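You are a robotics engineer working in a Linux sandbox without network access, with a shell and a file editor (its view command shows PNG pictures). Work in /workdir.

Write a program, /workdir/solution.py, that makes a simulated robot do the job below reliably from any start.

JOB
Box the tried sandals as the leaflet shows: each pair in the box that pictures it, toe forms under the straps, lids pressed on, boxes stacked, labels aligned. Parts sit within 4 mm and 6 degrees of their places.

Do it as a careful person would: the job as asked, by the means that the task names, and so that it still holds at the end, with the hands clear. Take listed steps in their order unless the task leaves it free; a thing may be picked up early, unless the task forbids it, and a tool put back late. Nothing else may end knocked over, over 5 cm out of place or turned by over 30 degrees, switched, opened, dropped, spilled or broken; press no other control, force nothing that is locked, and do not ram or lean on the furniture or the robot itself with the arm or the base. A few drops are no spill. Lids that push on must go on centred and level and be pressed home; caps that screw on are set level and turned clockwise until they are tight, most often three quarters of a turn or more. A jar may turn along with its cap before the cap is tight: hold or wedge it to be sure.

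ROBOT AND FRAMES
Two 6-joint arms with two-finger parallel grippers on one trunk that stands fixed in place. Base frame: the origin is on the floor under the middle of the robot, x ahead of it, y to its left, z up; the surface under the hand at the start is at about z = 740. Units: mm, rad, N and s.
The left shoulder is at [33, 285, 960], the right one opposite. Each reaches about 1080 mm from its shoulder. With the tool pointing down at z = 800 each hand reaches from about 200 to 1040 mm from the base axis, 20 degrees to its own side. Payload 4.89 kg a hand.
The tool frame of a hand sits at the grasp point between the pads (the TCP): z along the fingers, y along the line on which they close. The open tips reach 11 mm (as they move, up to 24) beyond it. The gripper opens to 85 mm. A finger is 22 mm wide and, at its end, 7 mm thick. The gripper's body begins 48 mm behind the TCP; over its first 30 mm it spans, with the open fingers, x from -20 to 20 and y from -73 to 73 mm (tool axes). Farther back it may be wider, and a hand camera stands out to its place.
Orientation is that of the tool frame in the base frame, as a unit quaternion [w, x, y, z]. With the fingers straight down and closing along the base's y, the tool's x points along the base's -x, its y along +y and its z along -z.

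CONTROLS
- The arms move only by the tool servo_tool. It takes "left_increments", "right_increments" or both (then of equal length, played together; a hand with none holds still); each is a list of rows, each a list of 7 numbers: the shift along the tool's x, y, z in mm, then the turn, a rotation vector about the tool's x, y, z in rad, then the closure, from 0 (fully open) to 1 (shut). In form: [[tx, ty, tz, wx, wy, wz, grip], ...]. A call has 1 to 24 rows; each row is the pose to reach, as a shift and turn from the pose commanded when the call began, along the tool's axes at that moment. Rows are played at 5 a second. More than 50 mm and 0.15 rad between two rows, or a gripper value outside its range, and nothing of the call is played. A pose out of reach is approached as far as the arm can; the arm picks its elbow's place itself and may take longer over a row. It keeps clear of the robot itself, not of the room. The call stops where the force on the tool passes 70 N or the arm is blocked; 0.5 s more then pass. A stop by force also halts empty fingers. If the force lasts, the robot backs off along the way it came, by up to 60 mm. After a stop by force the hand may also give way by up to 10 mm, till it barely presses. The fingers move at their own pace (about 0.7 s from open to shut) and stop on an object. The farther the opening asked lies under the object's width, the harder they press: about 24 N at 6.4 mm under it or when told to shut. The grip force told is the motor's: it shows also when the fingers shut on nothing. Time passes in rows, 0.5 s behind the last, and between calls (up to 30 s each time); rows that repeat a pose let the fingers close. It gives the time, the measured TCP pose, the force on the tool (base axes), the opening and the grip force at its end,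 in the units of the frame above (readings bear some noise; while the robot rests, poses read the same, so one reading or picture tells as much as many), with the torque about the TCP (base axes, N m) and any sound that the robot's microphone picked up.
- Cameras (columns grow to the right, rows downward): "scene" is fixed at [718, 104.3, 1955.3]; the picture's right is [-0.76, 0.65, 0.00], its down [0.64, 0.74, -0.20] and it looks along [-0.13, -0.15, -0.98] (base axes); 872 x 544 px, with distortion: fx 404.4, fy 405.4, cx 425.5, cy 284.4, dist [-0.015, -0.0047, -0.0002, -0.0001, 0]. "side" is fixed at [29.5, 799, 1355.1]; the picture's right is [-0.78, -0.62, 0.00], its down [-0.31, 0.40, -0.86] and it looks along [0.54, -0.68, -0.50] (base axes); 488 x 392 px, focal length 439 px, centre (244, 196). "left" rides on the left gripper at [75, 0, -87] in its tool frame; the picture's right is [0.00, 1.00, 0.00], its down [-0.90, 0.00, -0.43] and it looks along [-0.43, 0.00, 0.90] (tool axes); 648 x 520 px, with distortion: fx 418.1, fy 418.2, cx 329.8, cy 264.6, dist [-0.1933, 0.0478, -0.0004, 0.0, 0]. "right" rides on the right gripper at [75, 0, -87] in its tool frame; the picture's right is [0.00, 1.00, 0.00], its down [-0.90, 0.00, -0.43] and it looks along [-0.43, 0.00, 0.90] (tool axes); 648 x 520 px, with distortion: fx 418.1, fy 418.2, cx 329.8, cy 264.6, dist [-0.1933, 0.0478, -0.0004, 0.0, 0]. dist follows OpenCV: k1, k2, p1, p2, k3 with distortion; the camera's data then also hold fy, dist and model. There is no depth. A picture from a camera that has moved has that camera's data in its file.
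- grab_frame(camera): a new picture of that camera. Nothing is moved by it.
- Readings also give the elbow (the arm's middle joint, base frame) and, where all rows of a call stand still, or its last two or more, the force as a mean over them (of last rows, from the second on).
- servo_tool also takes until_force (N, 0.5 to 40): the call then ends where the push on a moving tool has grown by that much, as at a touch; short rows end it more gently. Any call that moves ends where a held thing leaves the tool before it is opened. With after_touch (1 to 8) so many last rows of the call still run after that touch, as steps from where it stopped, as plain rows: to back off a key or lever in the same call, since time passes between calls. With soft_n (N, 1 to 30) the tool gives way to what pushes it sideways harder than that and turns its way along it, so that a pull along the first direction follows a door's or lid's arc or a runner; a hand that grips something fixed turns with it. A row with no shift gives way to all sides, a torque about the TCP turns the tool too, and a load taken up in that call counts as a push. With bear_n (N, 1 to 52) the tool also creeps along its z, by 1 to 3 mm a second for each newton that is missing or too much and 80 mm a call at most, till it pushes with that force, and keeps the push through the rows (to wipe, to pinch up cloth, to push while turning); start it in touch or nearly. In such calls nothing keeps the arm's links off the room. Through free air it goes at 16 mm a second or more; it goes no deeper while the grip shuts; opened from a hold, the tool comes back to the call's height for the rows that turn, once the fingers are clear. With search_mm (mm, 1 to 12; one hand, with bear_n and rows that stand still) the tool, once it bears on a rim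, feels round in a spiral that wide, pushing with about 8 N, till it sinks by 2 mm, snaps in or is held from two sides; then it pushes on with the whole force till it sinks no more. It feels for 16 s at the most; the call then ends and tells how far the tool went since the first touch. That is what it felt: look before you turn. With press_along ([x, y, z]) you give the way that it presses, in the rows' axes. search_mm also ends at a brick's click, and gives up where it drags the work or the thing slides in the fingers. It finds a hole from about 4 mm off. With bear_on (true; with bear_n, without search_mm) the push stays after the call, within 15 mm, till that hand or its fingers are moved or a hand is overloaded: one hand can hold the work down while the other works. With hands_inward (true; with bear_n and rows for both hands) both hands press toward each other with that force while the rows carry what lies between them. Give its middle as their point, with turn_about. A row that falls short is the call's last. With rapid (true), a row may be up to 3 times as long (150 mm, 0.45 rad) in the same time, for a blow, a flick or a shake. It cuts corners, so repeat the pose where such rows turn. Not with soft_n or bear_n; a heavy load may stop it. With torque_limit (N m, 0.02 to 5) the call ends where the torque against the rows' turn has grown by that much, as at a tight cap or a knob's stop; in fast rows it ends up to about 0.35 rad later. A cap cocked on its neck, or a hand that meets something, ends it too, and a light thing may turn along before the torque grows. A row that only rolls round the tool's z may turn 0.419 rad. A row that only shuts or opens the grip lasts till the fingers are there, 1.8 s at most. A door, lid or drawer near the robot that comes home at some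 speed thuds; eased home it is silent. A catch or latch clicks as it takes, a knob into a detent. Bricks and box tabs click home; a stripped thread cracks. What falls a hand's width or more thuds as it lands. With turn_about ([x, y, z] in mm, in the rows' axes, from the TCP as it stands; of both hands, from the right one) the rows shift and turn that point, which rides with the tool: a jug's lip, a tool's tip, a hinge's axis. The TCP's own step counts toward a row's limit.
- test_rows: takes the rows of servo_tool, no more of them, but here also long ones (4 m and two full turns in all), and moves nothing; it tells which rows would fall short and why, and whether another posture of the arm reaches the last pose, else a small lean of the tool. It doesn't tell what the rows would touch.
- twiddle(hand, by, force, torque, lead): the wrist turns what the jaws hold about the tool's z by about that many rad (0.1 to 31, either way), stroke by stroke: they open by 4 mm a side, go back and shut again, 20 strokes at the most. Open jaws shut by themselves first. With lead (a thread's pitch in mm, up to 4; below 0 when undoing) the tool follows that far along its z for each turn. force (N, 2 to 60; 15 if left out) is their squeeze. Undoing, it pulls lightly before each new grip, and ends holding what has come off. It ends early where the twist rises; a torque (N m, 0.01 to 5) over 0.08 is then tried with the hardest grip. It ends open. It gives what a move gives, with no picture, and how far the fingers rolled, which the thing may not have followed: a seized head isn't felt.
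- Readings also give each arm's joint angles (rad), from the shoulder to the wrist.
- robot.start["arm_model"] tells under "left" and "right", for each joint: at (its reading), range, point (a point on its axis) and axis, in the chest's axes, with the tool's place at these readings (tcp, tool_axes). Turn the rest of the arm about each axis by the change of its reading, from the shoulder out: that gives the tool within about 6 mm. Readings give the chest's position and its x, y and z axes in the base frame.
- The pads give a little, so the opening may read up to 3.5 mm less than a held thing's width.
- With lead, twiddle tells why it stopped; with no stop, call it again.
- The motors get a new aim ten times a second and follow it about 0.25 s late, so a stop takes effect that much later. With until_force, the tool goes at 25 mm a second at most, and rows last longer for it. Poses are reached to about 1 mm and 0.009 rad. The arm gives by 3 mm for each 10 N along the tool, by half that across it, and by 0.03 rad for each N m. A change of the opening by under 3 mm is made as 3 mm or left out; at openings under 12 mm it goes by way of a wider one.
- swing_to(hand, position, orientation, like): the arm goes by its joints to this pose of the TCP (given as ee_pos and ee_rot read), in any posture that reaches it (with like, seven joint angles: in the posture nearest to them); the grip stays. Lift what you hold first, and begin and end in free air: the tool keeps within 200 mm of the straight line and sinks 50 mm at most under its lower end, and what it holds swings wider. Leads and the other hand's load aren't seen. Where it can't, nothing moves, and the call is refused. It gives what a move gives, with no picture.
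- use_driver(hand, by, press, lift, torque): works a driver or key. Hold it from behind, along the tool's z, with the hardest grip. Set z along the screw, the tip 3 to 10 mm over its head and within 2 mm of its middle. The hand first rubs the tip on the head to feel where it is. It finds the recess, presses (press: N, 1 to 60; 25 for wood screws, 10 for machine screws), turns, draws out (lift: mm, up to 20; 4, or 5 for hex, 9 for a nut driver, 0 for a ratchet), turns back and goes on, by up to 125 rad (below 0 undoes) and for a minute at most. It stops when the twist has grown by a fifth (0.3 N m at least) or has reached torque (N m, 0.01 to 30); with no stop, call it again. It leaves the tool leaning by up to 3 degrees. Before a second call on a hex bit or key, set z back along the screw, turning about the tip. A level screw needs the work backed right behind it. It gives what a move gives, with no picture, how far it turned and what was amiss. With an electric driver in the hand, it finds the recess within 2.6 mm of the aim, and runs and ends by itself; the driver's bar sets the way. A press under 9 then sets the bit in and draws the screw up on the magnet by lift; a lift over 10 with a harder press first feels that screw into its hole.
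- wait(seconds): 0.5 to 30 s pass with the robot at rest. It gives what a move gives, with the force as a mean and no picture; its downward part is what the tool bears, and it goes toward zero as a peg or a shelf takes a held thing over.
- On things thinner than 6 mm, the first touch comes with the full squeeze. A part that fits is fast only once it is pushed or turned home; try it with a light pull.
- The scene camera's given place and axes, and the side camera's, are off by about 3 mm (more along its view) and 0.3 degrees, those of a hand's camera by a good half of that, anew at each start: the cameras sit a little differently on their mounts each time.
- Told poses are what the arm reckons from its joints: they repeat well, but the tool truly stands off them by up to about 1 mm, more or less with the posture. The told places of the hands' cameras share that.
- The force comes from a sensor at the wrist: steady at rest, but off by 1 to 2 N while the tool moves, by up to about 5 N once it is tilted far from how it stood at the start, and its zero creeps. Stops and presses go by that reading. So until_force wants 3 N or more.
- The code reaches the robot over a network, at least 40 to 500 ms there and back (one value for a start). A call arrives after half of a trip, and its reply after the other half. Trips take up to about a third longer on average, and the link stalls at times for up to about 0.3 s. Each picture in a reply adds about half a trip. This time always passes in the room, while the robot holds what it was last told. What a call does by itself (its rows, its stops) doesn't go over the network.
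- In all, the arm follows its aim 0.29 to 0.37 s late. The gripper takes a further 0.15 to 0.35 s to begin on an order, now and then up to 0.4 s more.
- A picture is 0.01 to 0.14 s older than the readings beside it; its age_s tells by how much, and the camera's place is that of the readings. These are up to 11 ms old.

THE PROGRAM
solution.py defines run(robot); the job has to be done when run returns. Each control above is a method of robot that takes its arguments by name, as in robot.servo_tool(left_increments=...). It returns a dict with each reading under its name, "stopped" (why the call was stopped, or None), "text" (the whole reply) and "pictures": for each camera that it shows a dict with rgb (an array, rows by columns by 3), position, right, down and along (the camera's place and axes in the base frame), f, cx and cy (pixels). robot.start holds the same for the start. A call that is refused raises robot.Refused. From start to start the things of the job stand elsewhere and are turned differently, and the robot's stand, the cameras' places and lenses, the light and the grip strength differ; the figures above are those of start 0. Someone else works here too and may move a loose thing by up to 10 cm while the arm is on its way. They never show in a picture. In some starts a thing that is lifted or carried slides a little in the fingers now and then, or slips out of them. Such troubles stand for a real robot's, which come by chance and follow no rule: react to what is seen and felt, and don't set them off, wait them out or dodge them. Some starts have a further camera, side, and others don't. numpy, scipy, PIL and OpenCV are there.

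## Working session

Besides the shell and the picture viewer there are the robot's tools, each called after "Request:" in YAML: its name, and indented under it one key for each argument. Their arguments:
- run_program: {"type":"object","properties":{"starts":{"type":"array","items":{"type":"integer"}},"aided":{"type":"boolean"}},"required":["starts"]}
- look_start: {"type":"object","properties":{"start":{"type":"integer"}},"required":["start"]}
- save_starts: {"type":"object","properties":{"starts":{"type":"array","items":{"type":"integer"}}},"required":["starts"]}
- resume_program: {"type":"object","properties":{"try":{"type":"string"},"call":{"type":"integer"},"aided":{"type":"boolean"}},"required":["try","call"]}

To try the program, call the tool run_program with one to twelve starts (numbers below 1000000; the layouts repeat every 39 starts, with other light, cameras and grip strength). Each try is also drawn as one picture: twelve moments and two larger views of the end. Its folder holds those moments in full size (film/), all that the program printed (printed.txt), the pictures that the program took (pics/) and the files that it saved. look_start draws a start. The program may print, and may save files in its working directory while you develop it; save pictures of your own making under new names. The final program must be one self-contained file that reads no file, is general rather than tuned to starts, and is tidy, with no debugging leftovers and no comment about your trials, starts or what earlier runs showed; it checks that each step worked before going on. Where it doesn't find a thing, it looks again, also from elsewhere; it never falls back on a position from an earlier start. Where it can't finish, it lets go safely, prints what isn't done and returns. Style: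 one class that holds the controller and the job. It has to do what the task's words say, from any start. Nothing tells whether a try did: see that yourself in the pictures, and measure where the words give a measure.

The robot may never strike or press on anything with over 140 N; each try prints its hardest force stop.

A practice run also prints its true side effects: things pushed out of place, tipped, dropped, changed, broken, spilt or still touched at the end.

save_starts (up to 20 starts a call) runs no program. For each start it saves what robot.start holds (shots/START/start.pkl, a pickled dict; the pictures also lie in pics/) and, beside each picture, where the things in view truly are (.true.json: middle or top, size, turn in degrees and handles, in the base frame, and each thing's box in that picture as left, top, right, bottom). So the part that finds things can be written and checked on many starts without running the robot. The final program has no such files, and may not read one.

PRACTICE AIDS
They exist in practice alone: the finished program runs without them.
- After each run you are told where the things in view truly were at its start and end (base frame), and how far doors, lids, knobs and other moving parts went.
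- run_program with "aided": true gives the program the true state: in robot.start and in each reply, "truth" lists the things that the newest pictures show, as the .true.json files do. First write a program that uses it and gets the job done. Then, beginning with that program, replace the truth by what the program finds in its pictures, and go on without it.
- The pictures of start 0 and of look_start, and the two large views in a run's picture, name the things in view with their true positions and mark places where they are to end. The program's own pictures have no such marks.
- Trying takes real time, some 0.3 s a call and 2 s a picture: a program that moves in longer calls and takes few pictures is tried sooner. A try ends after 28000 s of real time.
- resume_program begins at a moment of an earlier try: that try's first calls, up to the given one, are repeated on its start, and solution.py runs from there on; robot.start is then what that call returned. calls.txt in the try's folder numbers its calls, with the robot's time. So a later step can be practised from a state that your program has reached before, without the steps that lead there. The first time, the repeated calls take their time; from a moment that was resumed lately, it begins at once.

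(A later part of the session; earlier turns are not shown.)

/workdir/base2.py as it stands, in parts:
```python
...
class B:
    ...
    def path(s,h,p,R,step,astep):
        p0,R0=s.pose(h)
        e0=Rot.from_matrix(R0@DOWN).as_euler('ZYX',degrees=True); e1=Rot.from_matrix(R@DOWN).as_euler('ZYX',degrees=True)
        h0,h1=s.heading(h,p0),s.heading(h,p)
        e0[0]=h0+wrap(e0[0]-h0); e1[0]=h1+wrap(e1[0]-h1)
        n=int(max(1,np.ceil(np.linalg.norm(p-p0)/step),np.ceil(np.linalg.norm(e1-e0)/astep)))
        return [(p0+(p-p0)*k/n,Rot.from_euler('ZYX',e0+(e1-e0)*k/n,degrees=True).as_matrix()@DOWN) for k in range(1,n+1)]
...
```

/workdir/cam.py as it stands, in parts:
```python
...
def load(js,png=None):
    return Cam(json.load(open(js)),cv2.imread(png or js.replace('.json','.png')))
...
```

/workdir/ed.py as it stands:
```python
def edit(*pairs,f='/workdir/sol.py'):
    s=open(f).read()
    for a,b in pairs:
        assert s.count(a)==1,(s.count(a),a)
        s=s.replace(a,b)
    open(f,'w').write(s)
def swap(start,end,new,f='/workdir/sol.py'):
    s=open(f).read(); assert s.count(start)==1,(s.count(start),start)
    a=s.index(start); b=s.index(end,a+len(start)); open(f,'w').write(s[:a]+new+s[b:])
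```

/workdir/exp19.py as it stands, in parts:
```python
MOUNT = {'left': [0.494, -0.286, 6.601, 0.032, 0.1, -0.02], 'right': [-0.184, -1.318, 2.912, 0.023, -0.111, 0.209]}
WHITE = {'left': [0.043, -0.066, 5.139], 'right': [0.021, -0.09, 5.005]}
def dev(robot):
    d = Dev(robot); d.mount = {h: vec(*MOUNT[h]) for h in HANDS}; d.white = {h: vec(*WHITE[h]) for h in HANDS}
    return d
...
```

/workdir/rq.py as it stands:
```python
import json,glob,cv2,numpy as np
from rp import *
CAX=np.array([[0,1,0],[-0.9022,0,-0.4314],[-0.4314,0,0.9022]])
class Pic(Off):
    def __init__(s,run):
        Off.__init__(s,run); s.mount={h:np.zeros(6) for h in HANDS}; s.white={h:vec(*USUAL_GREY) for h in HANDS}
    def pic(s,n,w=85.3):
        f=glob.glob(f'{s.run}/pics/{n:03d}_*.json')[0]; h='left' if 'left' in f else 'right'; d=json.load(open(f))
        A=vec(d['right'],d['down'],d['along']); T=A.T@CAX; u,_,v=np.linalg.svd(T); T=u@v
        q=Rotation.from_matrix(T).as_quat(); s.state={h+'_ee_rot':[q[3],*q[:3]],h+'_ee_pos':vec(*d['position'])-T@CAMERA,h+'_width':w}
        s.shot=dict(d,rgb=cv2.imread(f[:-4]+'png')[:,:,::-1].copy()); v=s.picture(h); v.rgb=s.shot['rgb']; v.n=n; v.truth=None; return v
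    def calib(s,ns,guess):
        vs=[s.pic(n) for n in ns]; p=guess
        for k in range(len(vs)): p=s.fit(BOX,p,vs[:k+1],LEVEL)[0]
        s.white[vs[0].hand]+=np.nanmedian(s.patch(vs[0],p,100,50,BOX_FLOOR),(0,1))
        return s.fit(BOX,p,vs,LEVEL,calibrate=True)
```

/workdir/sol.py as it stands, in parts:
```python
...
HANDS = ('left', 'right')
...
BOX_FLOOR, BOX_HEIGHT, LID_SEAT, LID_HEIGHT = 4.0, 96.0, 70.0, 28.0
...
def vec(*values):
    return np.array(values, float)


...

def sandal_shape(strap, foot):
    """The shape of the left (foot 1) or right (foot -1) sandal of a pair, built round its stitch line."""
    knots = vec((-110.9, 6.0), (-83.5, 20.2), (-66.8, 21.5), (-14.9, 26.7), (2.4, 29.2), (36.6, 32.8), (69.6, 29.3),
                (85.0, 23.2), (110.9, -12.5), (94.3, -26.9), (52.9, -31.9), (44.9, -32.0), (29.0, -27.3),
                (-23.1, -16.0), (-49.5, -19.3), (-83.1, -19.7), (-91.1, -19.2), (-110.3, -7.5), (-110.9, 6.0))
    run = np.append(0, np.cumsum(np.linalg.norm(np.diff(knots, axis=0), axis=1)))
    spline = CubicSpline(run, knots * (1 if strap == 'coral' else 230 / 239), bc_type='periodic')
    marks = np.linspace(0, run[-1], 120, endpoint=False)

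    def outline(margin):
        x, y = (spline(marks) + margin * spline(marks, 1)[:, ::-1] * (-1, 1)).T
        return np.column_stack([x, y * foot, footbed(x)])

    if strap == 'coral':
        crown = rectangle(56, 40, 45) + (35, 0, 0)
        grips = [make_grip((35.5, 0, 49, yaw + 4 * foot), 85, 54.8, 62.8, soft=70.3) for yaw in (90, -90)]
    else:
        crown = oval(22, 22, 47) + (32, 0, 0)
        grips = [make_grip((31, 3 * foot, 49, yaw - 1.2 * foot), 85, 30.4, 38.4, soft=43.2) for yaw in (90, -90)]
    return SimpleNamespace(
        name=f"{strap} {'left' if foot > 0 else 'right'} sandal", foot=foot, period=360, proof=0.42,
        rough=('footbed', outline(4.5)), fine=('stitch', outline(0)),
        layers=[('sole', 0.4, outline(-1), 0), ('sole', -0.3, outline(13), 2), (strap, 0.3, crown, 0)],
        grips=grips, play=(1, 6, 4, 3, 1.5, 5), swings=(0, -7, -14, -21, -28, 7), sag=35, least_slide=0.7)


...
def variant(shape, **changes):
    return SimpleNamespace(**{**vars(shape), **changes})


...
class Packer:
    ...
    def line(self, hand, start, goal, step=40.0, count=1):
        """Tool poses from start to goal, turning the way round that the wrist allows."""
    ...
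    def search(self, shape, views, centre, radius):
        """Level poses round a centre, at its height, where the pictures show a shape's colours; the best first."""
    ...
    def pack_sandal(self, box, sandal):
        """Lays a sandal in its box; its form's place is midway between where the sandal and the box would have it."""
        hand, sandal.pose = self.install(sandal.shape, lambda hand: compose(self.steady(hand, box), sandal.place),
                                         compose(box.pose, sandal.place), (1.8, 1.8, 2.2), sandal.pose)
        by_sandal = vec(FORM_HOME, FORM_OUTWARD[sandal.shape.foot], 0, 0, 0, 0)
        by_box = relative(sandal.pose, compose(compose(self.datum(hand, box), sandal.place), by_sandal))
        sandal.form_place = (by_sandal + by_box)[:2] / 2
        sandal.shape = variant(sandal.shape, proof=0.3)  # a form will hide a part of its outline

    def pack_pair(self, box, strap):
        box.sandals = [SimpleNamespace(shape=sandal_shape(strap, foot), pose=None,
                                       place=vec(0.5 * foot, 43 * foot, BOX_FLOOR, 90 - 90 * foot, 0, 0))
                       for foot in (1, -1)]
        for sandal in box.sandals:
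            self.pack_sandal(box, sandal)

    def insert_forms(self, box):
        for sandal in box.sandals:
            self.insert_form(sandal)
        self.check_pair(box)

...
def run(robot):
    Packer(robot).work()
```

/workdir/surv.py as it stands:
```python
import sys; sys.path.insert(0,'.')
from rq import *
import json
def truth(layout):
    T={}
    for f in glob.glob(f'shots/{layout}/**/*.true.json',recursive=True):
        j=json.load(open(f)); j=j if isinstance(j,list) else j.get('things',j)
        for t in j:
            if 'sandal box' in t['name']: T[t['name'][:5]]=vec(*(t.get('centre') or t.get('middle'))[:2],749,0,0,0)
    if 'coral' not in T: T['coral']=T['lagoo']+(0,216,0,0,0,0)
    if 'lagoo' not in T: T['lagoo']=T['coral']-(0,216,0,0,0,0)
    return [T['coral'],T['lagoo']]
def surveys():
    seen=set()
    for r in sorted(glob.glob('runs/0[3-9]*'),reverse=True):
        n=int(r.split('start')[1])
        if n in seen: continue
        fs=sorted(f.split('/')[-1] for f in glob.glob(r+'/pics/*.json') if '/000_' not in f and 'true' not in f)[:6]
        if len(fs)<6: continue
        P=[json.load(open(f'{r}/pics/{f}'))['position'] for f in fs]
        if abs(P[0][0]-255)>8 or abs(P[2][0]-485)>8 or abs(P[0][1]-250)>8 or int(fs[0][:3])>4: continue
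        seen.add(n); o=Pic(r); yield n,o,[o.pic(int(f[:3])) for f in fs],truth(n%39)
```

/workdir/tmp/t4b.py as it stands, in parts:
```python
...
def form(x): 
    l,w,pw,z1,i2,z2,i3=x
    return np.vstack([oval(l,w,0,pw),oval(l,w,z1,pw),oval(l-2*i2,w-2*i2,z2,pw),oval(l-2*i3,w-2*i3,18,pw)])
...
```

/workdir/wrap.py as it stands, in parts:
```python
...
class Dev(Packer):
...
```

```bash
cd /workdir && echo no squaring; python leads.py $(cd runs; ls -d 063* 064*) 2>&1 | head -9 | cut -c1-220; echo squaring; python leads.py $(cd runs; ls -d 065* 068* 071*) 2>&1 | head -9 | cut -c1-220; cat forms.py | head -30; ls tmp/sol_06*; sed -n '/def lead_form/,/def push_form/p' tmp/sol_064.py
```

```text
no squaring
from x y yaw | width | sandal dx dy dyaw | to x y yaw | left
('lead', 'coralleft') 16 mean [-58.7  -8.4   0.5  37.8   0.3  -0.1  -0.1  12.5   1.5  -0.1   1. ] sd [0.7 0.8 0.4 0.4 0.2 0.3 0.2 0.8 1.1 0.4 0. ]
('lead', 'coralright') 16 mean [-58.6  -7.4  -0.8  37.9   0.4   0.2  -0.4  14.   -2.1   0.2   1. ] sd [0.5 0.9 0.8 0.3 0.3 0.5 0.4 1.3 1.3 0.6 0. ]
('lead', 'tealleft') 16 mean [-58.6  -7.9  -0.7  37.5   0.5  -0.2  -0.1  11.4   1.2  -0.1   0. ] sd [0.9 1.6 1.  0.8 0.4 0.6 0.5 1.8 1.3 0.4 0. ]
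('lead', 'tealright') 14 mean [-58.6  -8.6  -0.   37.8   0.1   0.    0.   13.4  -1.7   0.2   0. ] sd [0.8 1.  1.9 0.4 0.3 0.2 0.2 1.2 1.1 0.3 0. ]
('push', 'coralleft') 16 mean [12.5  1.5 -0.1  0.   0.1  0.1 -0.  22.7  1.9 -0.1  1. ] sd [0.8 1.1 0.4 0.  0.2 0.2 0.  0.8 1.3 0.4 0. ]
('push', 'coralright') 16 mean [14.  -2.1  0.2  0.  -0.   0.   0.  22.4 -1.9  0.1  1. ] sd [1.3 1.3 0.6 0.  0.2 0.2 0.  1.1 1.3 0.4 0. ]
('push', 'tealleft') 28 mean [15.4  1.1 -0.   0.  -0.  -0.   0.  21.6  1.2  0.   0. ] sd [4.9 1.  0.4 0.  0.2 0.2 0.  0.9 1.  0.3 0. ]
('push', 'tealright') 14 mean [13.4 -1.7  0.2  0.  -0.   0.1 -0.  22.8 -1.4  0.3  0. ] sd [1.2 1.1 0.3 0.  0.1 0.2 0.  1.  1.1 0.3 0. ]
squaring
from x y yaw | width | sandal dx dy dyaw | to x y yaw | left
('lead', 'coralleft') 19 mean [-58.9  -8.3   0.2  38.    0.4   0.2  -0.2  12.    0.8   0.1   1. ] sd [0.8 0.8 0.5 0.4 0.3 0.4 0.2 0.6 0.7 0.2 0. ]
('lead', 'coralright') 18 mean [-58.5  -7.9  -0.4  37.9   0.4   1.2  -0.6  13.9  -3.9   0.5   1. ] sd [0.6 1.2 0.9 0.3 0.3 0.7 0.4 1.4 0.8 0.4 0. ]
('lead', 'tealleft') 17 mean [-58.8  -7.7  -0.4  37.9   0.6  -0.   -0.2  11.9   0.6  -0.    0. ] sd [1.  1.4 0.7 0.4 0.6 0.9 0.5 0.8 0.6 0.3 0. ]
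('lead', 'tealright') 17 mean [-59.   -8.5  -0.1  38.    0.2   0.6  -0.2  13.5  -2.9   0.4   0. ] sd [1.1 1.2 1.1 0.4 0.2 0.8 0.3 1.4 0.9 0.3 0. ]
('push', 'coralleft') 19 mean [12.   0.8  0.1  0.  -0.1 -0.   0.  23.   1.   0.1  1. ] sd [0.6 0.7 0.2 0.  0.2 0.1 0.  0.5 0.7 0.3 0. ]
('push', 'coralright') 18 mean [13.9 -3.9  0.5  0.   0.  -0.   0.  23.1 -3.5  0.6  1. ] sd [1.4 0.8 0.4 0.  0.2 0.2 0.  1.4 0.9 0.2 0. ]
('push', 'tealleft') 18 mean [12.3  0.6 -0.   0.  -0.  -0.   0.  22.2  0.8  0.1  0. ] sd [2.  0.6 0.2 0.  0.2 0.1 0.  1.3 0.6 0.2 0. ]
('push', 'tealright') 17 mean [13.5 -2.9  0.4  0.  -0.1  0.  -0.  23.7 -2.5  0.5  0. ] sd [1.4 0.9 0.3 0.  0.2 0.1 0.  1.4 0.9 0.2 0. ]
# forms.py run... : true pose of each toe form in its sandal's frame, whenever it changes while on a boxed sandal
import pickle,glob,sys,numpy as np
def wrap(a,p=360): return (a+p/2)%p-p/2
for run in sys.argv[1:]:
    S={}; hist={}
    for f in sorted(glob.glob(f'runs/{run}/v*.pkl')):
        T=pickle.load(open(f,'rb'))['truth'] or []
        for t in T:
            if ('slide' in t['name'] or 'strap' in t['name']) and t['centre'][2]>777 and t['tilt']<3 and abs(wrap(t['yaw'],180))<10 and (t['centre'][2]<782 or 873<t['centre'][2]<879):
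                S[t['name'][:4],round(wrap(t['yaw'])/180)%2]=t
        for t in T:
            if 'toe' not in t['name']: continue
            for k,s in S.items():
                a=np.radians(s['yaw']); d=np.array(t['centre'])-s['centre']; x=d[0]*np.cos(a)+d[1]*np.sin(a); y=-d[0]*np.sin(a)+d[1]*np.cos(a)
                if abs(x)<90 and abs(y)<30 and abs(d[2])<10:
                    r=f"({x:.0f},{y:.0f},{wrap(t['yaw']-s['yaw'],180):.0f}{'A' if abs(wrap(t['yaw']-s['yaw']))<90 else 'B'})"
                    h=hist.setdefault(k,[])
                    if not h or h[-1]!=r: h.append(r)
    for k,h in hist.items(): print(run,k,' '.join(h[-7:]))
tmp/sol_063.py
tmp/sol_064.py
tmp/sol_065.py
    def lead_form(self, hand, sandal, form):
        """Takes a form by its flanks, which squares it, and leads it in until the fingers near the straps."""
        def tool(x, y, yaw, height):
            return self.beside_wall(hand, sandal, on_footbed(x, y, yaw), (-29, 0, height), 36)

        # The lower finger gets a deep hold only where the form overhangs the sole.
        deep, clear = np.interp(form[1], (-7, -4), (3.8, 6.2)), 7.9
        lying, entered = form[[0, 1, 3]], vec(FORM_ENTERED, sandal.form_place[1] - 1.3, 0)
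        self.opening[hand] = 46
        with suppress(RuntimeError):
            if self.descend(hand, *tool(*lying, deep)):
                self.set_opening([hand], 34)
            if self.state[hand + '_width'] > 35.5 > self.opening[hand]:
                centred = np.linspace(lying, (lying[0], *entered[1:]), 4)
                self.play({hand: [tool(*step, clear) for step in (lying, *centred, *np.linspace(centred[-1], entered, 14), entered)]})
        self.let_go(hand, 43)

    def push_form(self, hand, sandal, form):
```

```bash
cd /workdir && cat > tmp/ff.py <<'E'
import sys,subprocess,re,numpy as np,glob
np.set_printoptions(precision=1,suppress=True,linewidth=200)
for name,pats in (('no squaring',('063*','064*')),('squaring',('065*','068*','071*'))):
    runs=[r.split('/')[1] for p in pats for r in sorted(glob.glob('runs/'+p))]
    out=subprocess.run(['python','forms.py',*runs],capture_output=True,text=True).stdout
    R={}
    for l in out.splitlines():
        k=re.search(r"\('(\w+)', (\d)\)",l).groups(); v=[tuple(map(int,m)) for m in re.findall(r'\((-?\d+),(-?\d+),(-?\d+)[AB]\)',l)]
        if v[-1][0]>17:
            st=[x for x in v if x[0]<-50]; R.setdefault(k,[]).append((*(st[-1] if st else (np.nan,)*3),*v[-1]))
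    print(name)
    for k in sorted(R):
        a=np.array(R[k],float); print(k,len(a),'mean',np.nanmean(a,0),'sd',np.nanstd(a,0),'y',sorted(a[:,4].astype(int).tolist()),'yaw',sorted(a[:,5].astype(int).tolist()))
E
python tmp/ff.py
```

```text
no squaring
('cora', '0') 16 mean [-57.9  -8.5  -0.1  24.5   1.9   0. ] sd [0.8 1.1 0.6 0.9 1.5 1.3] y [-1, 0, 0, 1, 1, 1, 1, 2, 2, 2, 3, 3, 3, 4, 4, 4] yaw [-3, -2, -1, -1, -1, 0, 0, 0, 0, 1, 1, 1, 1, 1, 1, 2]
('cora', '1') 16 mean [-58.3  -8.    0.1  23.4  -1.4   0.9] sd [0.6 1.3 0.8 0.5 1.2 1.2] y [-3, -3, -3, -2, -2, -2, -2, -2, -1, -1, -1, -1, 0, 0, 0, 1] yaw [-1, -1, 0, 0, 0, 0, 0, 1, 1, 1, 1, 2, 2, 2, 3, 3]
('teal', '0') 16 mean [-58.2  -9.1  -0.6  23.6   1.2  -0.1] sd [0.9 1.5 1.  0.7 1.1 2.2] y [0, 0, 0, 0, 1, 1, 1, 1, 1, 1, 1, 2, 2, 2, 3, 4] yaw [-5, -4, -3, -1, -1, -1, 0, 0, 1, 1, 1, 1, 1, 2, 3, 3]
('teal', '1') 14 mean [-58.   -8.   -0.3  23.4  -0.6   0.9] sd [0.9 1.3 1.9 0.6 1.  1.3] y [-3, -1, -1, -1, -1, -1, -1, -1, -1, -1, 0, 1, 1, 1] yaw [-2, -1, 0, 0, 1, 1, 1, 1, 1, 1, 1, 2, 3, 3]
squaring
('cora', '0') 19 mean [-58.1  -8.1  -0.1  24.4   0.9   0.5] sd [0.9 1.  0.7 0.5 1.1 1. ] y [-1, -1, 0, 0, 0, 0, 1, 1, 1, 1, 1, 1, 1, 1, 2, 2, 2, 3, 3] yaw [-3, -1, 0, 0, 0, 0, 0, 1, 1, 1, 1, 1, 1, 1, 1, 1, 1, 1, 2]
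('cora', '1') 18 mean [-58.1  -8.4   0.4  23.8  -3.4   1.1] sd [0.9 1.2 1.1 0.6 1.  1.1] y [-6, -5, -4, -4, -4, -4, -4, -3, -3, -3, -3, -3, -3, -3, -3, -3, -2, -2] yaw [-1, 0, 0, 0, 0, 0, 0, 1, 1, 1, 1, 2, 2, 2, 2, 2, 3, 3]
('teal', '0') 17 mean [-58.4  -8.9  -0.4  23.9   0.8   0.4] sd [1.2 1.4 0.8 1.2 0.7 0.8] y [0, 0, 0, 0, 0, 0, 0, 1, 1, 1, 1, 1, 1, 1, 2, 2, 2] yaw [-1, -1, -1, 0, 0, 0, 0, 0, 1, 1, 1, 1, 1, 1, 1, 1, 2]
('teal', '1') 17 mean [-58.2  -7.8  -0.3  24.4  -2.1   0.9] sd [1.1 1.1 1.2 0.7 1.1 1.2] y [-4, -3, -3, -3, -3, -3, -3, -2, -2, -2, -2, -2, -2, -1, -1, 0, 0] yaw [-1, -1, -1, 0, 0, 1, 1, 1, 1, 1, 1, 1, 1, 2, 2, 3, 3]
```

```bash
cd /workdir && cat > tmp/e.py <<'E'
import sys; sys.path.insert(0,'.')
from ed import edit, swap
edit(('''def sandal_shape(strap, foot):
    """The shape of the left (foot 1) or right (foot -1) sandal of a pair, built round its stitch line."""
''','''def sandal_shape(strap, foot, filled=False):
    """The shape of the left (foot 1) or right (foot -1) sandal of a pair, built round its stitch line.

    When it is filled with a toe form, less of that line shows, and the fingers have to stay above the form.
    """
'''),
('''    if strap == 'coral':
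        crown = rectangle''','''    height, proof = (56, 0.3) if filled else (49, 0.42)
    if strap == 'coral':
        crown = rectangle'''),
('(35.5, 0, 49, yaw','(35.5, 0, height, yaw'),('(31, 3 * foot, 49, yaw','(31, 3 * foot, height, yaw'),
('period=360, proof=0.42,','period=360, proof=proof,'),
('''        sandal.shape = variant(sandal.shape, proof=0.3)  # a form will hide a part of its outline
''',''))
swap('    def pack_pair(','    def insert_forms(','''    def pack_pair(self, box, strap):
        box.sandals = []
        for foot in (1, -1):
            sandal = SimpleNamespace(shape=sandal_shape(strap, foot), pose=None,
                                     place=vec(0.5 * foot, 43 * foot, BOX_FLOOR, 90 - 90 * foot, 0, 0))
            self.pack_sandal(box, sandal)
            sandal.shape = sandal_shape(strap, foot, filled=True)
            box.sandals.append(sandal)

''')
E
python tmp/e.py; cat > tmp/cal.py <<'E'
import sys; sys.path.insert(0,'.')
from rq import *
from surv import truth
o=Pic(sys.argv[1]); ns=sorted(int(f.split('/')[-1][:3]) for f in glob.glob(o.run+'/pics/*.png') if '/000_' not in f)
p,q=o.calib(ns[10:14],truth(int(sys.argv[1].split('start')[1])%39)[0]); p2,q2=o.calib(ns[14:18],p)
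print('#',p,q,p2,q2); print('MOUNT =',{h:o.mount[h].round(3).tolist() for h in HANDS});print('WHITE =',{h:o.white[h].round(3).tolist() for h in HANDS})
print('''def dev(robot):
    d = Dev(robot); d.mount = {h: vec(*MOUNT[h]) for h in HANDS}; d.white = {h: vec(*WHITE[h]) for h in HANDS}
    return d''')
E
python tmp/cal.py 075_start81 > exp20.py; cat exp20.py | head -3; python - <<'E'
import json,glob,numpy as np
C=[l.split() for l in open('runs/075_start81/calls.txt') if 'grab_frame' in l]
P=sorted(f for f in glob.glob('runs/075_start81/pics/*.json') if '/000_' not in f)
for f,c in zip(P,C):
    p=json.load(open(f))['position']
    if p[0]>620 and abs(p[2]-1052)<40 or p[0]>620 and p[2]>1060: print(f[-14:],c[0],p,end=' | ')
E
```

```text
# [440.1 152.5 749.    0.2  -0.   -0. ] 0.9595588235294118 [439.9 153.7 749.    0.   -0.   -0. ] 0.9070631970260223
MOUNT = {'left': [0.055, -1.055, 0.885, 0.001, -0.057, 0.094], 'right': [0.765, -2.679, 3.153, 0.058, 0.012, -0.045]}
WHITE = {'left': [0.005, -0.1, 5.056], 'right': [-0.006, -0.07, 4.988]}
/009_left.json 8 [676.0, 250.3, 1189.2] | 010_right.json 9 [676.0, -249.4, 1189.3] | /222_left.json 188 [651.2, 217.7, 1050.5] | 402_right.json 355 [741.7, -314.5, 1075.9] | 451_right.json 402 [644.9, -125.0, 1075.8] | 476_right.json 425 [679.7, 140.1, 1068.1] | 479_right.json 428 [679.1, 139.6, 1065.2] | 
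```

```bash
cd /workdir && wc -l sol.py && cat exp19.py && cat exp20.py && sed -n 1,330p sol.py
```

```text
1243 sol.py
MOUNT = {'left': [0.494, -0.286, 6.601, 0.032, 0.1, -0.02], 'right': [-0.184, -1.318, 2.912, 0.023, -0.111, 0.209]}
WHITE = {'left': [0.043, -0.066, 5.139], 'right': [0.021, -0.09, 5.005]}
def dev(robot):
    d = Dev(robot); d.mount = {h: vec(*MOUNT[h]) for h in HANDS}; d.white = {h: vec(*WHITE[h]) for h in HANDS}
    return d
def run(robot):
    d = dev(robot); h = 'right'; d.ceiling += 98
    box = d.lagoon = SimpleNamespace(shape=BOX, pose=vec(441.5, 153, 847, 0, 0, 0)); d.coral = SimpleNamespace(shape=BOX, pose=vec(440.5, 153.5, 749, 0, 0, 0))
    d.base = {'left': vec(440.5, 153.4, 847, 0, 0, 0), 'right': vec(441, 154.4, 847, 0, 0, 0)}
    box.sandals = [SimpleNamespace(shape=variant(sandal_shape('teal', f), proof=0.3), place=vec(0.5 * f, 43 * f, 4, 90 - 90 * f, 0, 0), form_place=vec(23.5, 1.6 * f), form=vec(23.5, 1.6 * f)) for f in (1, -1)]
    box.sandals[0].pose = vec(441, 197, 851, 1, 0, 0); s = box.sandals[1]
    d.settled.append((FORM, vec(465, 199, 863, 0, 0, 0)))
    def show(): print([(t['name'][:8], t['centre'], t['yaw']) for t in d.reply.get('truth', []) if t['centre'][2] > 830 and t['centre'][0] < 600])
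    try:
        if robot.start['time'] < 1050:
            s.pose = vec(442.3, 112.3, 851, -179, 0, 0); d.insert_form(s, h); show()
        else:
            s.pose = vec(410, 122, 851, -172, 0, 0)
        d.check_pair(box); d.refresh('left', box); show()
    except Exception: log(traceback.format_exc(), out=True)
# [440.1 152.5 749.    0.2  -0.   -0. ] 0.9595588235294118 [439.9 153.7 749.    0.   -0.   -0. ] 0.9070631970260223
MOUNT = {'left': [0.055, -1.055, 0.885, 0.001, -0.057, 0.094], 'right': [0.765, -2.679, 3.153, 0.058, 0.012, -0.045]}
WHITE = {'left': [0.005, -0.1, 5.056], 'right': [-0.006, -0.07, 4.988]}
def dev(robot):
    d = Dev(robot); d.mount = {h: vec(*MOUNT[h]) for h in HANDS}; d.white = {h: vec(*WHITE[h]) for h in HANDS}
    return d
"""Boxes two pairs of sandals with their toe forms, closes the boxes and stacks them.

A pose is (x, y, z, yaw, pitch, roll) in mm and degrees, of the middle of a thing's underside.
A box's x points away from its label, a sandal's toward its toe, a lid's and a toe form's along their length.
Things are found by their colours and measured by fitting their outlines to pictures of the hand cameras.
"""
import re
from contextlib import suppress
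from itertools import cycle
from types import SimpleNamespace

import cv2
import numpy as np
from scipy.interpolate import CubicSpline
from scipy.spatial.transform import Rotation

HANDS = ('left', 'right')
SIDE = {'left': 1, 'right': -1}
ARM_BASE = {hand: np.array([60.0, 420.0 * SIDE[hand], 960.0]) for hand in HANDS}
ARM_OFFSET = 133.0
DOWN = np.diag([-1.0, 1.0, -1.0])
CAMERA = np.array([75.0, 0.0, -87.0])
WIDE_OPEN = 85.3
USUAL_GREY = (0.04, -0.07, 5.0)

BOARD = 749.0
BOX_FLOOR, BOX_HEIGHT, LID_SEAT, LID_HEIGHT = 4.0, 96.0, 70.0, 28.0
SANDAL_BERTH = 6.0
LID_LEAN, WALL_LEAN = 10.0, 17.0

# A toe form's stations along its sandal, and across it for the left (1) and the right (-1) foot.
FORM_START, FORM_ENTERED, FORM_HOME = -58.5, 13.0, 23.5
FORM_OVERHANGING = {1: -8.7, -1: -10.0}
FORM_OUTWARD = {1: 1.6, -1: -1.6}

# How far a fit may stray from its guess, in each part of the pose.
FREE = (15, 15, 12, 10, 10, 10)
LEVEL = (15, 15, 0.01, 10, 0.01, 0.01)


# Geometry

def vec(*values):
    return np.array(values, float)


def unit(vector):
    return vector / np.linalg.norm(vector)


def wrap(angle, period=360.0):
    return (angle + period / 2) % period - period / 2


def turn(yaw=0.0, pitch=0.0, roll=0.0):
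    return Rotation.from_euler('ZYX', [yaw, pitch, roll], degrees=True).as_matrix()


def rotation_between(first, second):
    return Rotation.from_matrix(second @ first.T).as_rotvec()


def frame(point, axes):
    return np.append(point, Rotation.from_matrix(axes).as_euler('ZYX', degrees=True))


def world(pose, points):
    return np.asarray(points, float) @ turn(*pose[3:]).T + pose[:3]


def compose(parent, pose):
    return frame(world(parent, pose[:3]), turn(*parent[3:]) @ turn(*pose[3:]))


def relative(parent, pose):
    axes = turn(*parent[3:]).T
    return frame(axes @ (pose[:3] - parent[:3]), axes @ turn(*pose[3:]))


def level(pose, z):
    return vec(*pose[:2], z, pose[3], 0, 0)


def facing(shape, pose, yaw):
    """The pose, turned by half where the shape looks the same that way and its x then lies nearer to the yaw."""
    flip = shape.period == 180 and abs(wrap(pose[3] - yaw)) > 90
    return compose(pose, vec(0, 0, 0, 180 * flip, 0, 0))


def tilt(pose):
    return np.degrees(np.arccos(min(turn(*pose[3:])[2, 2], 1)))


def apart(first, second):
    return np.linalg.norm(first[:2] - second[:2])


def tip_length(opening):
    """How far the finger tips reach beyond the grasp point."""
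    return np.sqrt(57.5 ** 2 - (opening / 2 - 5.5) ** 2) - 33


# Colours

def ramp(values, low, high):
    return np.clip((values - low) / (high - low), 0, 1)


# Shares from 0 to 1, by log(red / green), log(blue / green) and log(green), all taken against the boxes' grey.
COLOURS = {
    'navy': lambda u, v, g: (np.maximum(ramp(v, 0.05, 0.12), ramp(-g, 0.9, 1.3) * ramp(v, -0.16, -0.08))
                             * ramp(u, -0.4, -0.25) * ramp(-u, -0.25, -0.15)),
    'grey': lambda u, v, g: ramp(-np.abs(u / 2 - v - 0.03), -0.2, -0.14) * ramp(g, -1.5, -1.1),
    'beige': lambda u, v, g: ramp(u / 2 - v, 0.03, 0.06) * ramp(v - u / 2, -0.24, -0.16) * ramp(g, -1.1, -0.7),
    'sole': lambda u, v, g: ramp(u, 0.22, 0.32) * ramp(-v - u, -0.1, 0.05),
    'coral': lambda u, v, g: ramp(u, 0.35, 0.5) * ramp(u + v, 0.1, 0.3),
    'teal': lambda u, v, g: ramp(-u, 0.2, 0.35),
}


def colour(name, tone):
    return COLOURS[name](*np.moveaxis(tone, -1, 0))


# Shapes. The fields of a shape are:
#   rough, fine   the outlines that a fit begins and ends with, each as (cue, points)
#   proof         the share of its outline that a fit must find
#   layers        what a search looks for, each as (colour, weight, outline, stroke or 0 to fill)
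#   grips         the ways to take it, the best first
#   play, swings  how it may shift and pitch in the fingers; sag is the room that this takes below it
#   least_slide   the smallest such shift that is made up for

def rectangle(length, width, z):
    return vec((1, 1, 1), (-1, 1, 1), (-1, -1, 1), (1, -1, 1)) * (length / 2, width / 2, z)


def oval(length, width, z):
    angles = np.linspace(0, 2 * np.pi, 48, endpoint=False)
    circle = np.column_stack([np.cos(angles), np.sin(angles), 0 * angles])
    return np.sign(circle) * np.abs(circle) ** 0.6 * (length / 2, width / 2, 0) + (0, 0, z)


def footbed(x):
    return np.interp(x, (-55, 20), (15.4, 11.7))


def on_footbed(x, y, yaw):
    """The pose of a toe form in its sandal's frame."""
    heel, toe = footbed(x - 25), footbed(x + 25)
    return vec(x, y, (heel + toe) / 2 + 0.4, yaw, np.degrees((heel - toe) / 50), 0)


def make_grip(place, opening, squeeze, width, soft=None):
    """The tool's x, y, z and yaw in a thing's frame, and the opening that it comes with, asks for and then reads.

    soft is the free length of a part that the fingers shorten.
    """
    return SimpleNamespace(pose=vec(*place, 0, 0), opening=opening, squeeze=squeeze, width=width, soft=soft)


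def sandal_shape(strap, foot, filled=False):
    """The shape of the left (foot 1) or right (foot -1) sandal of a pair, built round its stitch line.

    When it is filled with a toe form, less of that line shows, and the fingers have to stay above the form.
    """
    knots = vec((-110.9, 6.0), (-83.5, 20.2), (-66.8, 21.5), (-14.9, 26.7), (2.4, 29.2), (36.6, 32.8), (69.6, 29.3),
                (85.0, 23.2), (110.9, -12.5), (94.3, -26.9), (52.9, -31.9), (44.9, -32.0), (29.0, -27.3),
                (-23.1, -16.0), (-49.5, -19.3), (-83.1, -19.7), (-91.1, -19.2), (-110.3, -7.5), (-110.9, 6.0))
    run = np.append(0, np.cumsum(np.linalg.norm(np.diff(knots, axis=0), axis=1)))
    spline = CubicSpline(run, knots * (1 if strap == 'coral' else 230 / 239), bc_type='periodic')
    marks = np.linspace(0, run[-1], 120, endpoint=False)

    def outline(margin):
        x, y = (spline(marks) + margin * spline(marks, 1)[:, ::-1] * (-1, 1)).T
        return np.column_stack([x, y * foot, footbed(x)])

    height, proof = (56, 0.3) if filled else (49, 0.42)
    if strap == 'coral':
        crown = rectangle(56, 40, 45) + (35, 0, 0)
        grips = [make_grip((35.5, 0, height, yaw + 4 * foot), 85, 54.8, 62.8, soft=70.3) for yaw in (90, -90)]
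    else:
        crown = oval(22, 22, 47) + (32, 0, 0)
        grips = [make_grip((31, 3 * foot, height, yaw - 1.2 * foot), 85, 30.4, 38.4, soft=43.2) for yaw in (90, -90)]
    return SimpleNamespace(
        name=f"{strap} {'left' if foot > 0 else 'right'} sandal", foot=foot, period=360, proof=proof,
        rough=('footbed', outline(4.5)), fine=('stitch', outline(0)),
        layers=[('sole', 0.4, outline(-1), 0), ('sole', -0.3, outline(13), 2), (strap, 0.3, crown, 0)],
        grips=grips, play=(1, 6, 4, 3, 1.5, 5), swings=(0, -7, -14, -21, -28, 7), sag=35, least_slide=0.7)


def plain_shape(name, cue, rings, **more):
    outline = (cue, np.vstack(rings))
    return SimpleNamespace(name=name, period=180, rough=outline, fine=outline, **more)


def variant(shape, **changes):
    return SimpleNamespace(**{**vars(shape), **changes})


def squashed(shape, grip, width):
    """The shape as it looks in the fingers."""
    if not grip.soft:
        return shape
    middle, scale = vec(grip.pose[0], 0, 0), vec(width / grip.soft, 1, 1)
    rough, fine = ((cue, middle + (points - middle) * scale) for cue, points in (shape.rough, shape.fine))
    return variant(shape, rough=rough, fine=fine)


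BY_WALL = make_grip((0, -86, 70, 0), 26, 0, 3)
BY_ENDS = make_grip((0, 0, 17.5, 90), 83, 64, 68.3, soft=69)
BY_FLANKS = make_grip((0, 0, 26, 0), 54, 35.3, 38.8)

BOX = plain_shape(
    'box', 'lining', [rectangle(295.4, 169.2, 82)], proof=0.6,
    layers=[('navy', 0.2, rectangle(298, 172, BOX_HEIGHT), 1), ('grey', 0.5, rectangle(268, 146, BOX_HEIGHT), 3),
            ('grey', -0.3, rectangle(318, 192, BOX_HEIGHT), 2)],
    grips=[BY_WALL], play=(6, 3, 6, 2, 5, 5), swings=(0,), sag=20, least_slide=2.5)
WALLS = plain_shape('box', 'outside', [rectangle(299, 173.4, z) for z in (0, BOX_HEIGHT)])
LID = plain_shape(
    'lid', 'outside', [rectangle(306.4, 180.4, z) for z in (0, LID_HEIGHT)], proof=0.65,
    layers=[('navy', 0.3, rectangle(296, 170, LID_HEIGHT), 0), ('navy', 0.4, rectangle(296, 170, LID_HEIGHT), 2),
            ('navy', -0.3, rectangle(326, 200, LID_HEIGHT), 2)])
CLOSED = variant(LID, name='closed box', proof=0.45)
FORM = plain_shape(
    'toe form', 'form',
    [oval(70 - inset, 41.3 - inset, z) for inset, z in ((0, 2.5), (0, 7), (4.5, 14), (7.5, 17), (15, 18))], proof=0.6,
    layers=[('beige', 0.55, oval(60, 31, 13), 0), ('beige', -0.45, oval(86, 57, 13), 2)],
    grips=[BY_ENDS, BY_FLANKS], play=(0.3, 6, 3, 1, 0.5, 1), swings=(0,), sag=0, least_slide=2.5)
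TUCKED_FORM = plain_shape('toe form', 'shaded', [FORM.fine[1]])


def best_of(fits):
    return max(fits, key=lambda fit: fit[1])


class Packer:
    """Controls the robot and does the job."""

    def __init__(self, robot):
        self.robot = robot
        self.state = robot.start
        self.aim = {hand: self.tool(hand) for hand in HANDS}
        self.opening = {hand: WIDE_OPEN for hand in HANDS}
        self.mount = {hand: np.zeros(6) for hand in HANDS}
        self.white = {hand: vec(*USUAL_GREY) for hand in HANDS}
        self.ceiling = BOARD + BOX_HEIGHT + 2  # the top of the highest thing on the board
        self.coral = self.lagoon = None
        self.overview = []  # pictures of the whole board
        self.settled = []  # shapes and poses of things that a search is to pass over
        self.vacated = []  # free places on the board
        self.base = {}  # the upper box's place, as each hand's camera sees it
        self.load = None  # what one hand holds
        self.lid_route = []  # the way that a lid between the hands has come
        self.lid_fast = False

    # Arms

    def tool(self, hand):
        w, x, y, z = self.state[hand + '_ee_rot']
        return vec(*self.state[hand + '_ee_pos']), Rotation.from_quat([x, y, z, w]).as_matrix()

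    def force(self, hand):
        return vec(*self.state[hand + '_force'])

    def width(self, hand):
        return self.state[hand + '_width']

    @staticmethod
    def heading(hand, point):
        """The tool's yaw at which the wrist is in the middle of its range."""
        x, y = point[:2] - ARM_BASE[hand][:2]
        return np.degrees(np.arctan2(y, x) + SIDE[hand] * np.arcsin(ARM_OFFSET / max(np.hypot(x, y), 140)))

    def reachable(self, hand, point, axes=DOWN):
        """The point, drawn toward the arm's base as far as the reach demands."""
        point = vec(*point)
        while True:
            x, y, z = point - 242 * axes[:, 2] - ARM_BASE[hand]
            if np.hypot(np.sqrt(max(x * x + y * y - ARM_OFFSET ** 2, 100 ** 2)) - 100, z) < 800:
                return point
            point -= turn(self.heading(hand, point)) @ vec(4, 0, 0)

    def leaned(self, hand, pose):
        """The tool's pose, leaned outward as far as it takes to come that near to the arm's base."""
        lean = np.interp(apart(pose, ARM_BASE[hand]), (165, 195, 228, 284), (30, 20, 10, 0))
        heading = self.heading(hand, pose)
        return frame(pose[:3], turn(heading, lean) @ turn(-heading) @ turn(*pose[3:]))

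    def line(self, hand, start, goal, step=40.0, count=1):
        """Tool poses from start to goal, turning the way round that the wrist allows."""
        ends = [frame(point, axes @ DOWN) for point, axes in (start, goal)]
        for end in ends:
            end[3] = self.heading(hand, end) + wrap(end[3] - self.heading(hand, end))
        change = ends[1] - ends[0]
        count = int(np.ceil(max(count, np.linalg.norm(change[:3]) / step, np.linalg.norm(change[3:]) / 7.5)))
        poses = [ends[0] + change * k / count for k in range(1, count + 1)]
        return [(pose[:3], turn(*pose[3:]) @ DOWN) for pose in poses]

    def row(self, hand, shift, rotation=(0, 0, 0)):
        axes = self.aim[hand][1]
        closure = np.clip(1 - self.opening[hand] / WIDE_OPEN, 0, 1)
        return [float(value) for value in (*axes.T @ shift, *axes.T @ rotation, closure)]

    def servo(self, rows, **options):
        try:
            self.state = self.robot.servo_tool(**{hand + '_increments': rows[hand] for hand in rows}, **options)
        except self.robot.Refused as refusal:
            raise RuntimeError(f'a move was refused: {refusal}') from refusal
        for sound in re.findall(r'\b(snap|pop)\b', self.state['text']):
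            self.lid_fast = sound == 'snap'
        for hand in rows:
            point, axes = self.tool(hand)
            force = self.force(hand)
            give = vec(0.15, 0.15, 0.3) * force * (np.abs(force) > 3)
            self.aim[hand] = point - give, axes
        if self.state['stopped'] and 'until_force' not in options:
            raise RuntimeError(self.state['stopped'])

    def play(self, paths, **options):
        """Follows a path with each hand named; tells whether a touch ended it early."""
        def rows(hand, path):
            start, start_axes = self.aim[hand]
            return [self.row(hand, point - start, rotation_between(start_axes, axes)) for point, axes in path]

        length = max(map(len, paths.values()))
        size = int(np.ceil(length / np.ceil(length / 24)))
        for first in range(0, length, size):
            self.servo({hand: rows(hand, path[first:first + size]) for hand, path in paths.items()}, **options)
            if self.state['stopped']:
                return True
```

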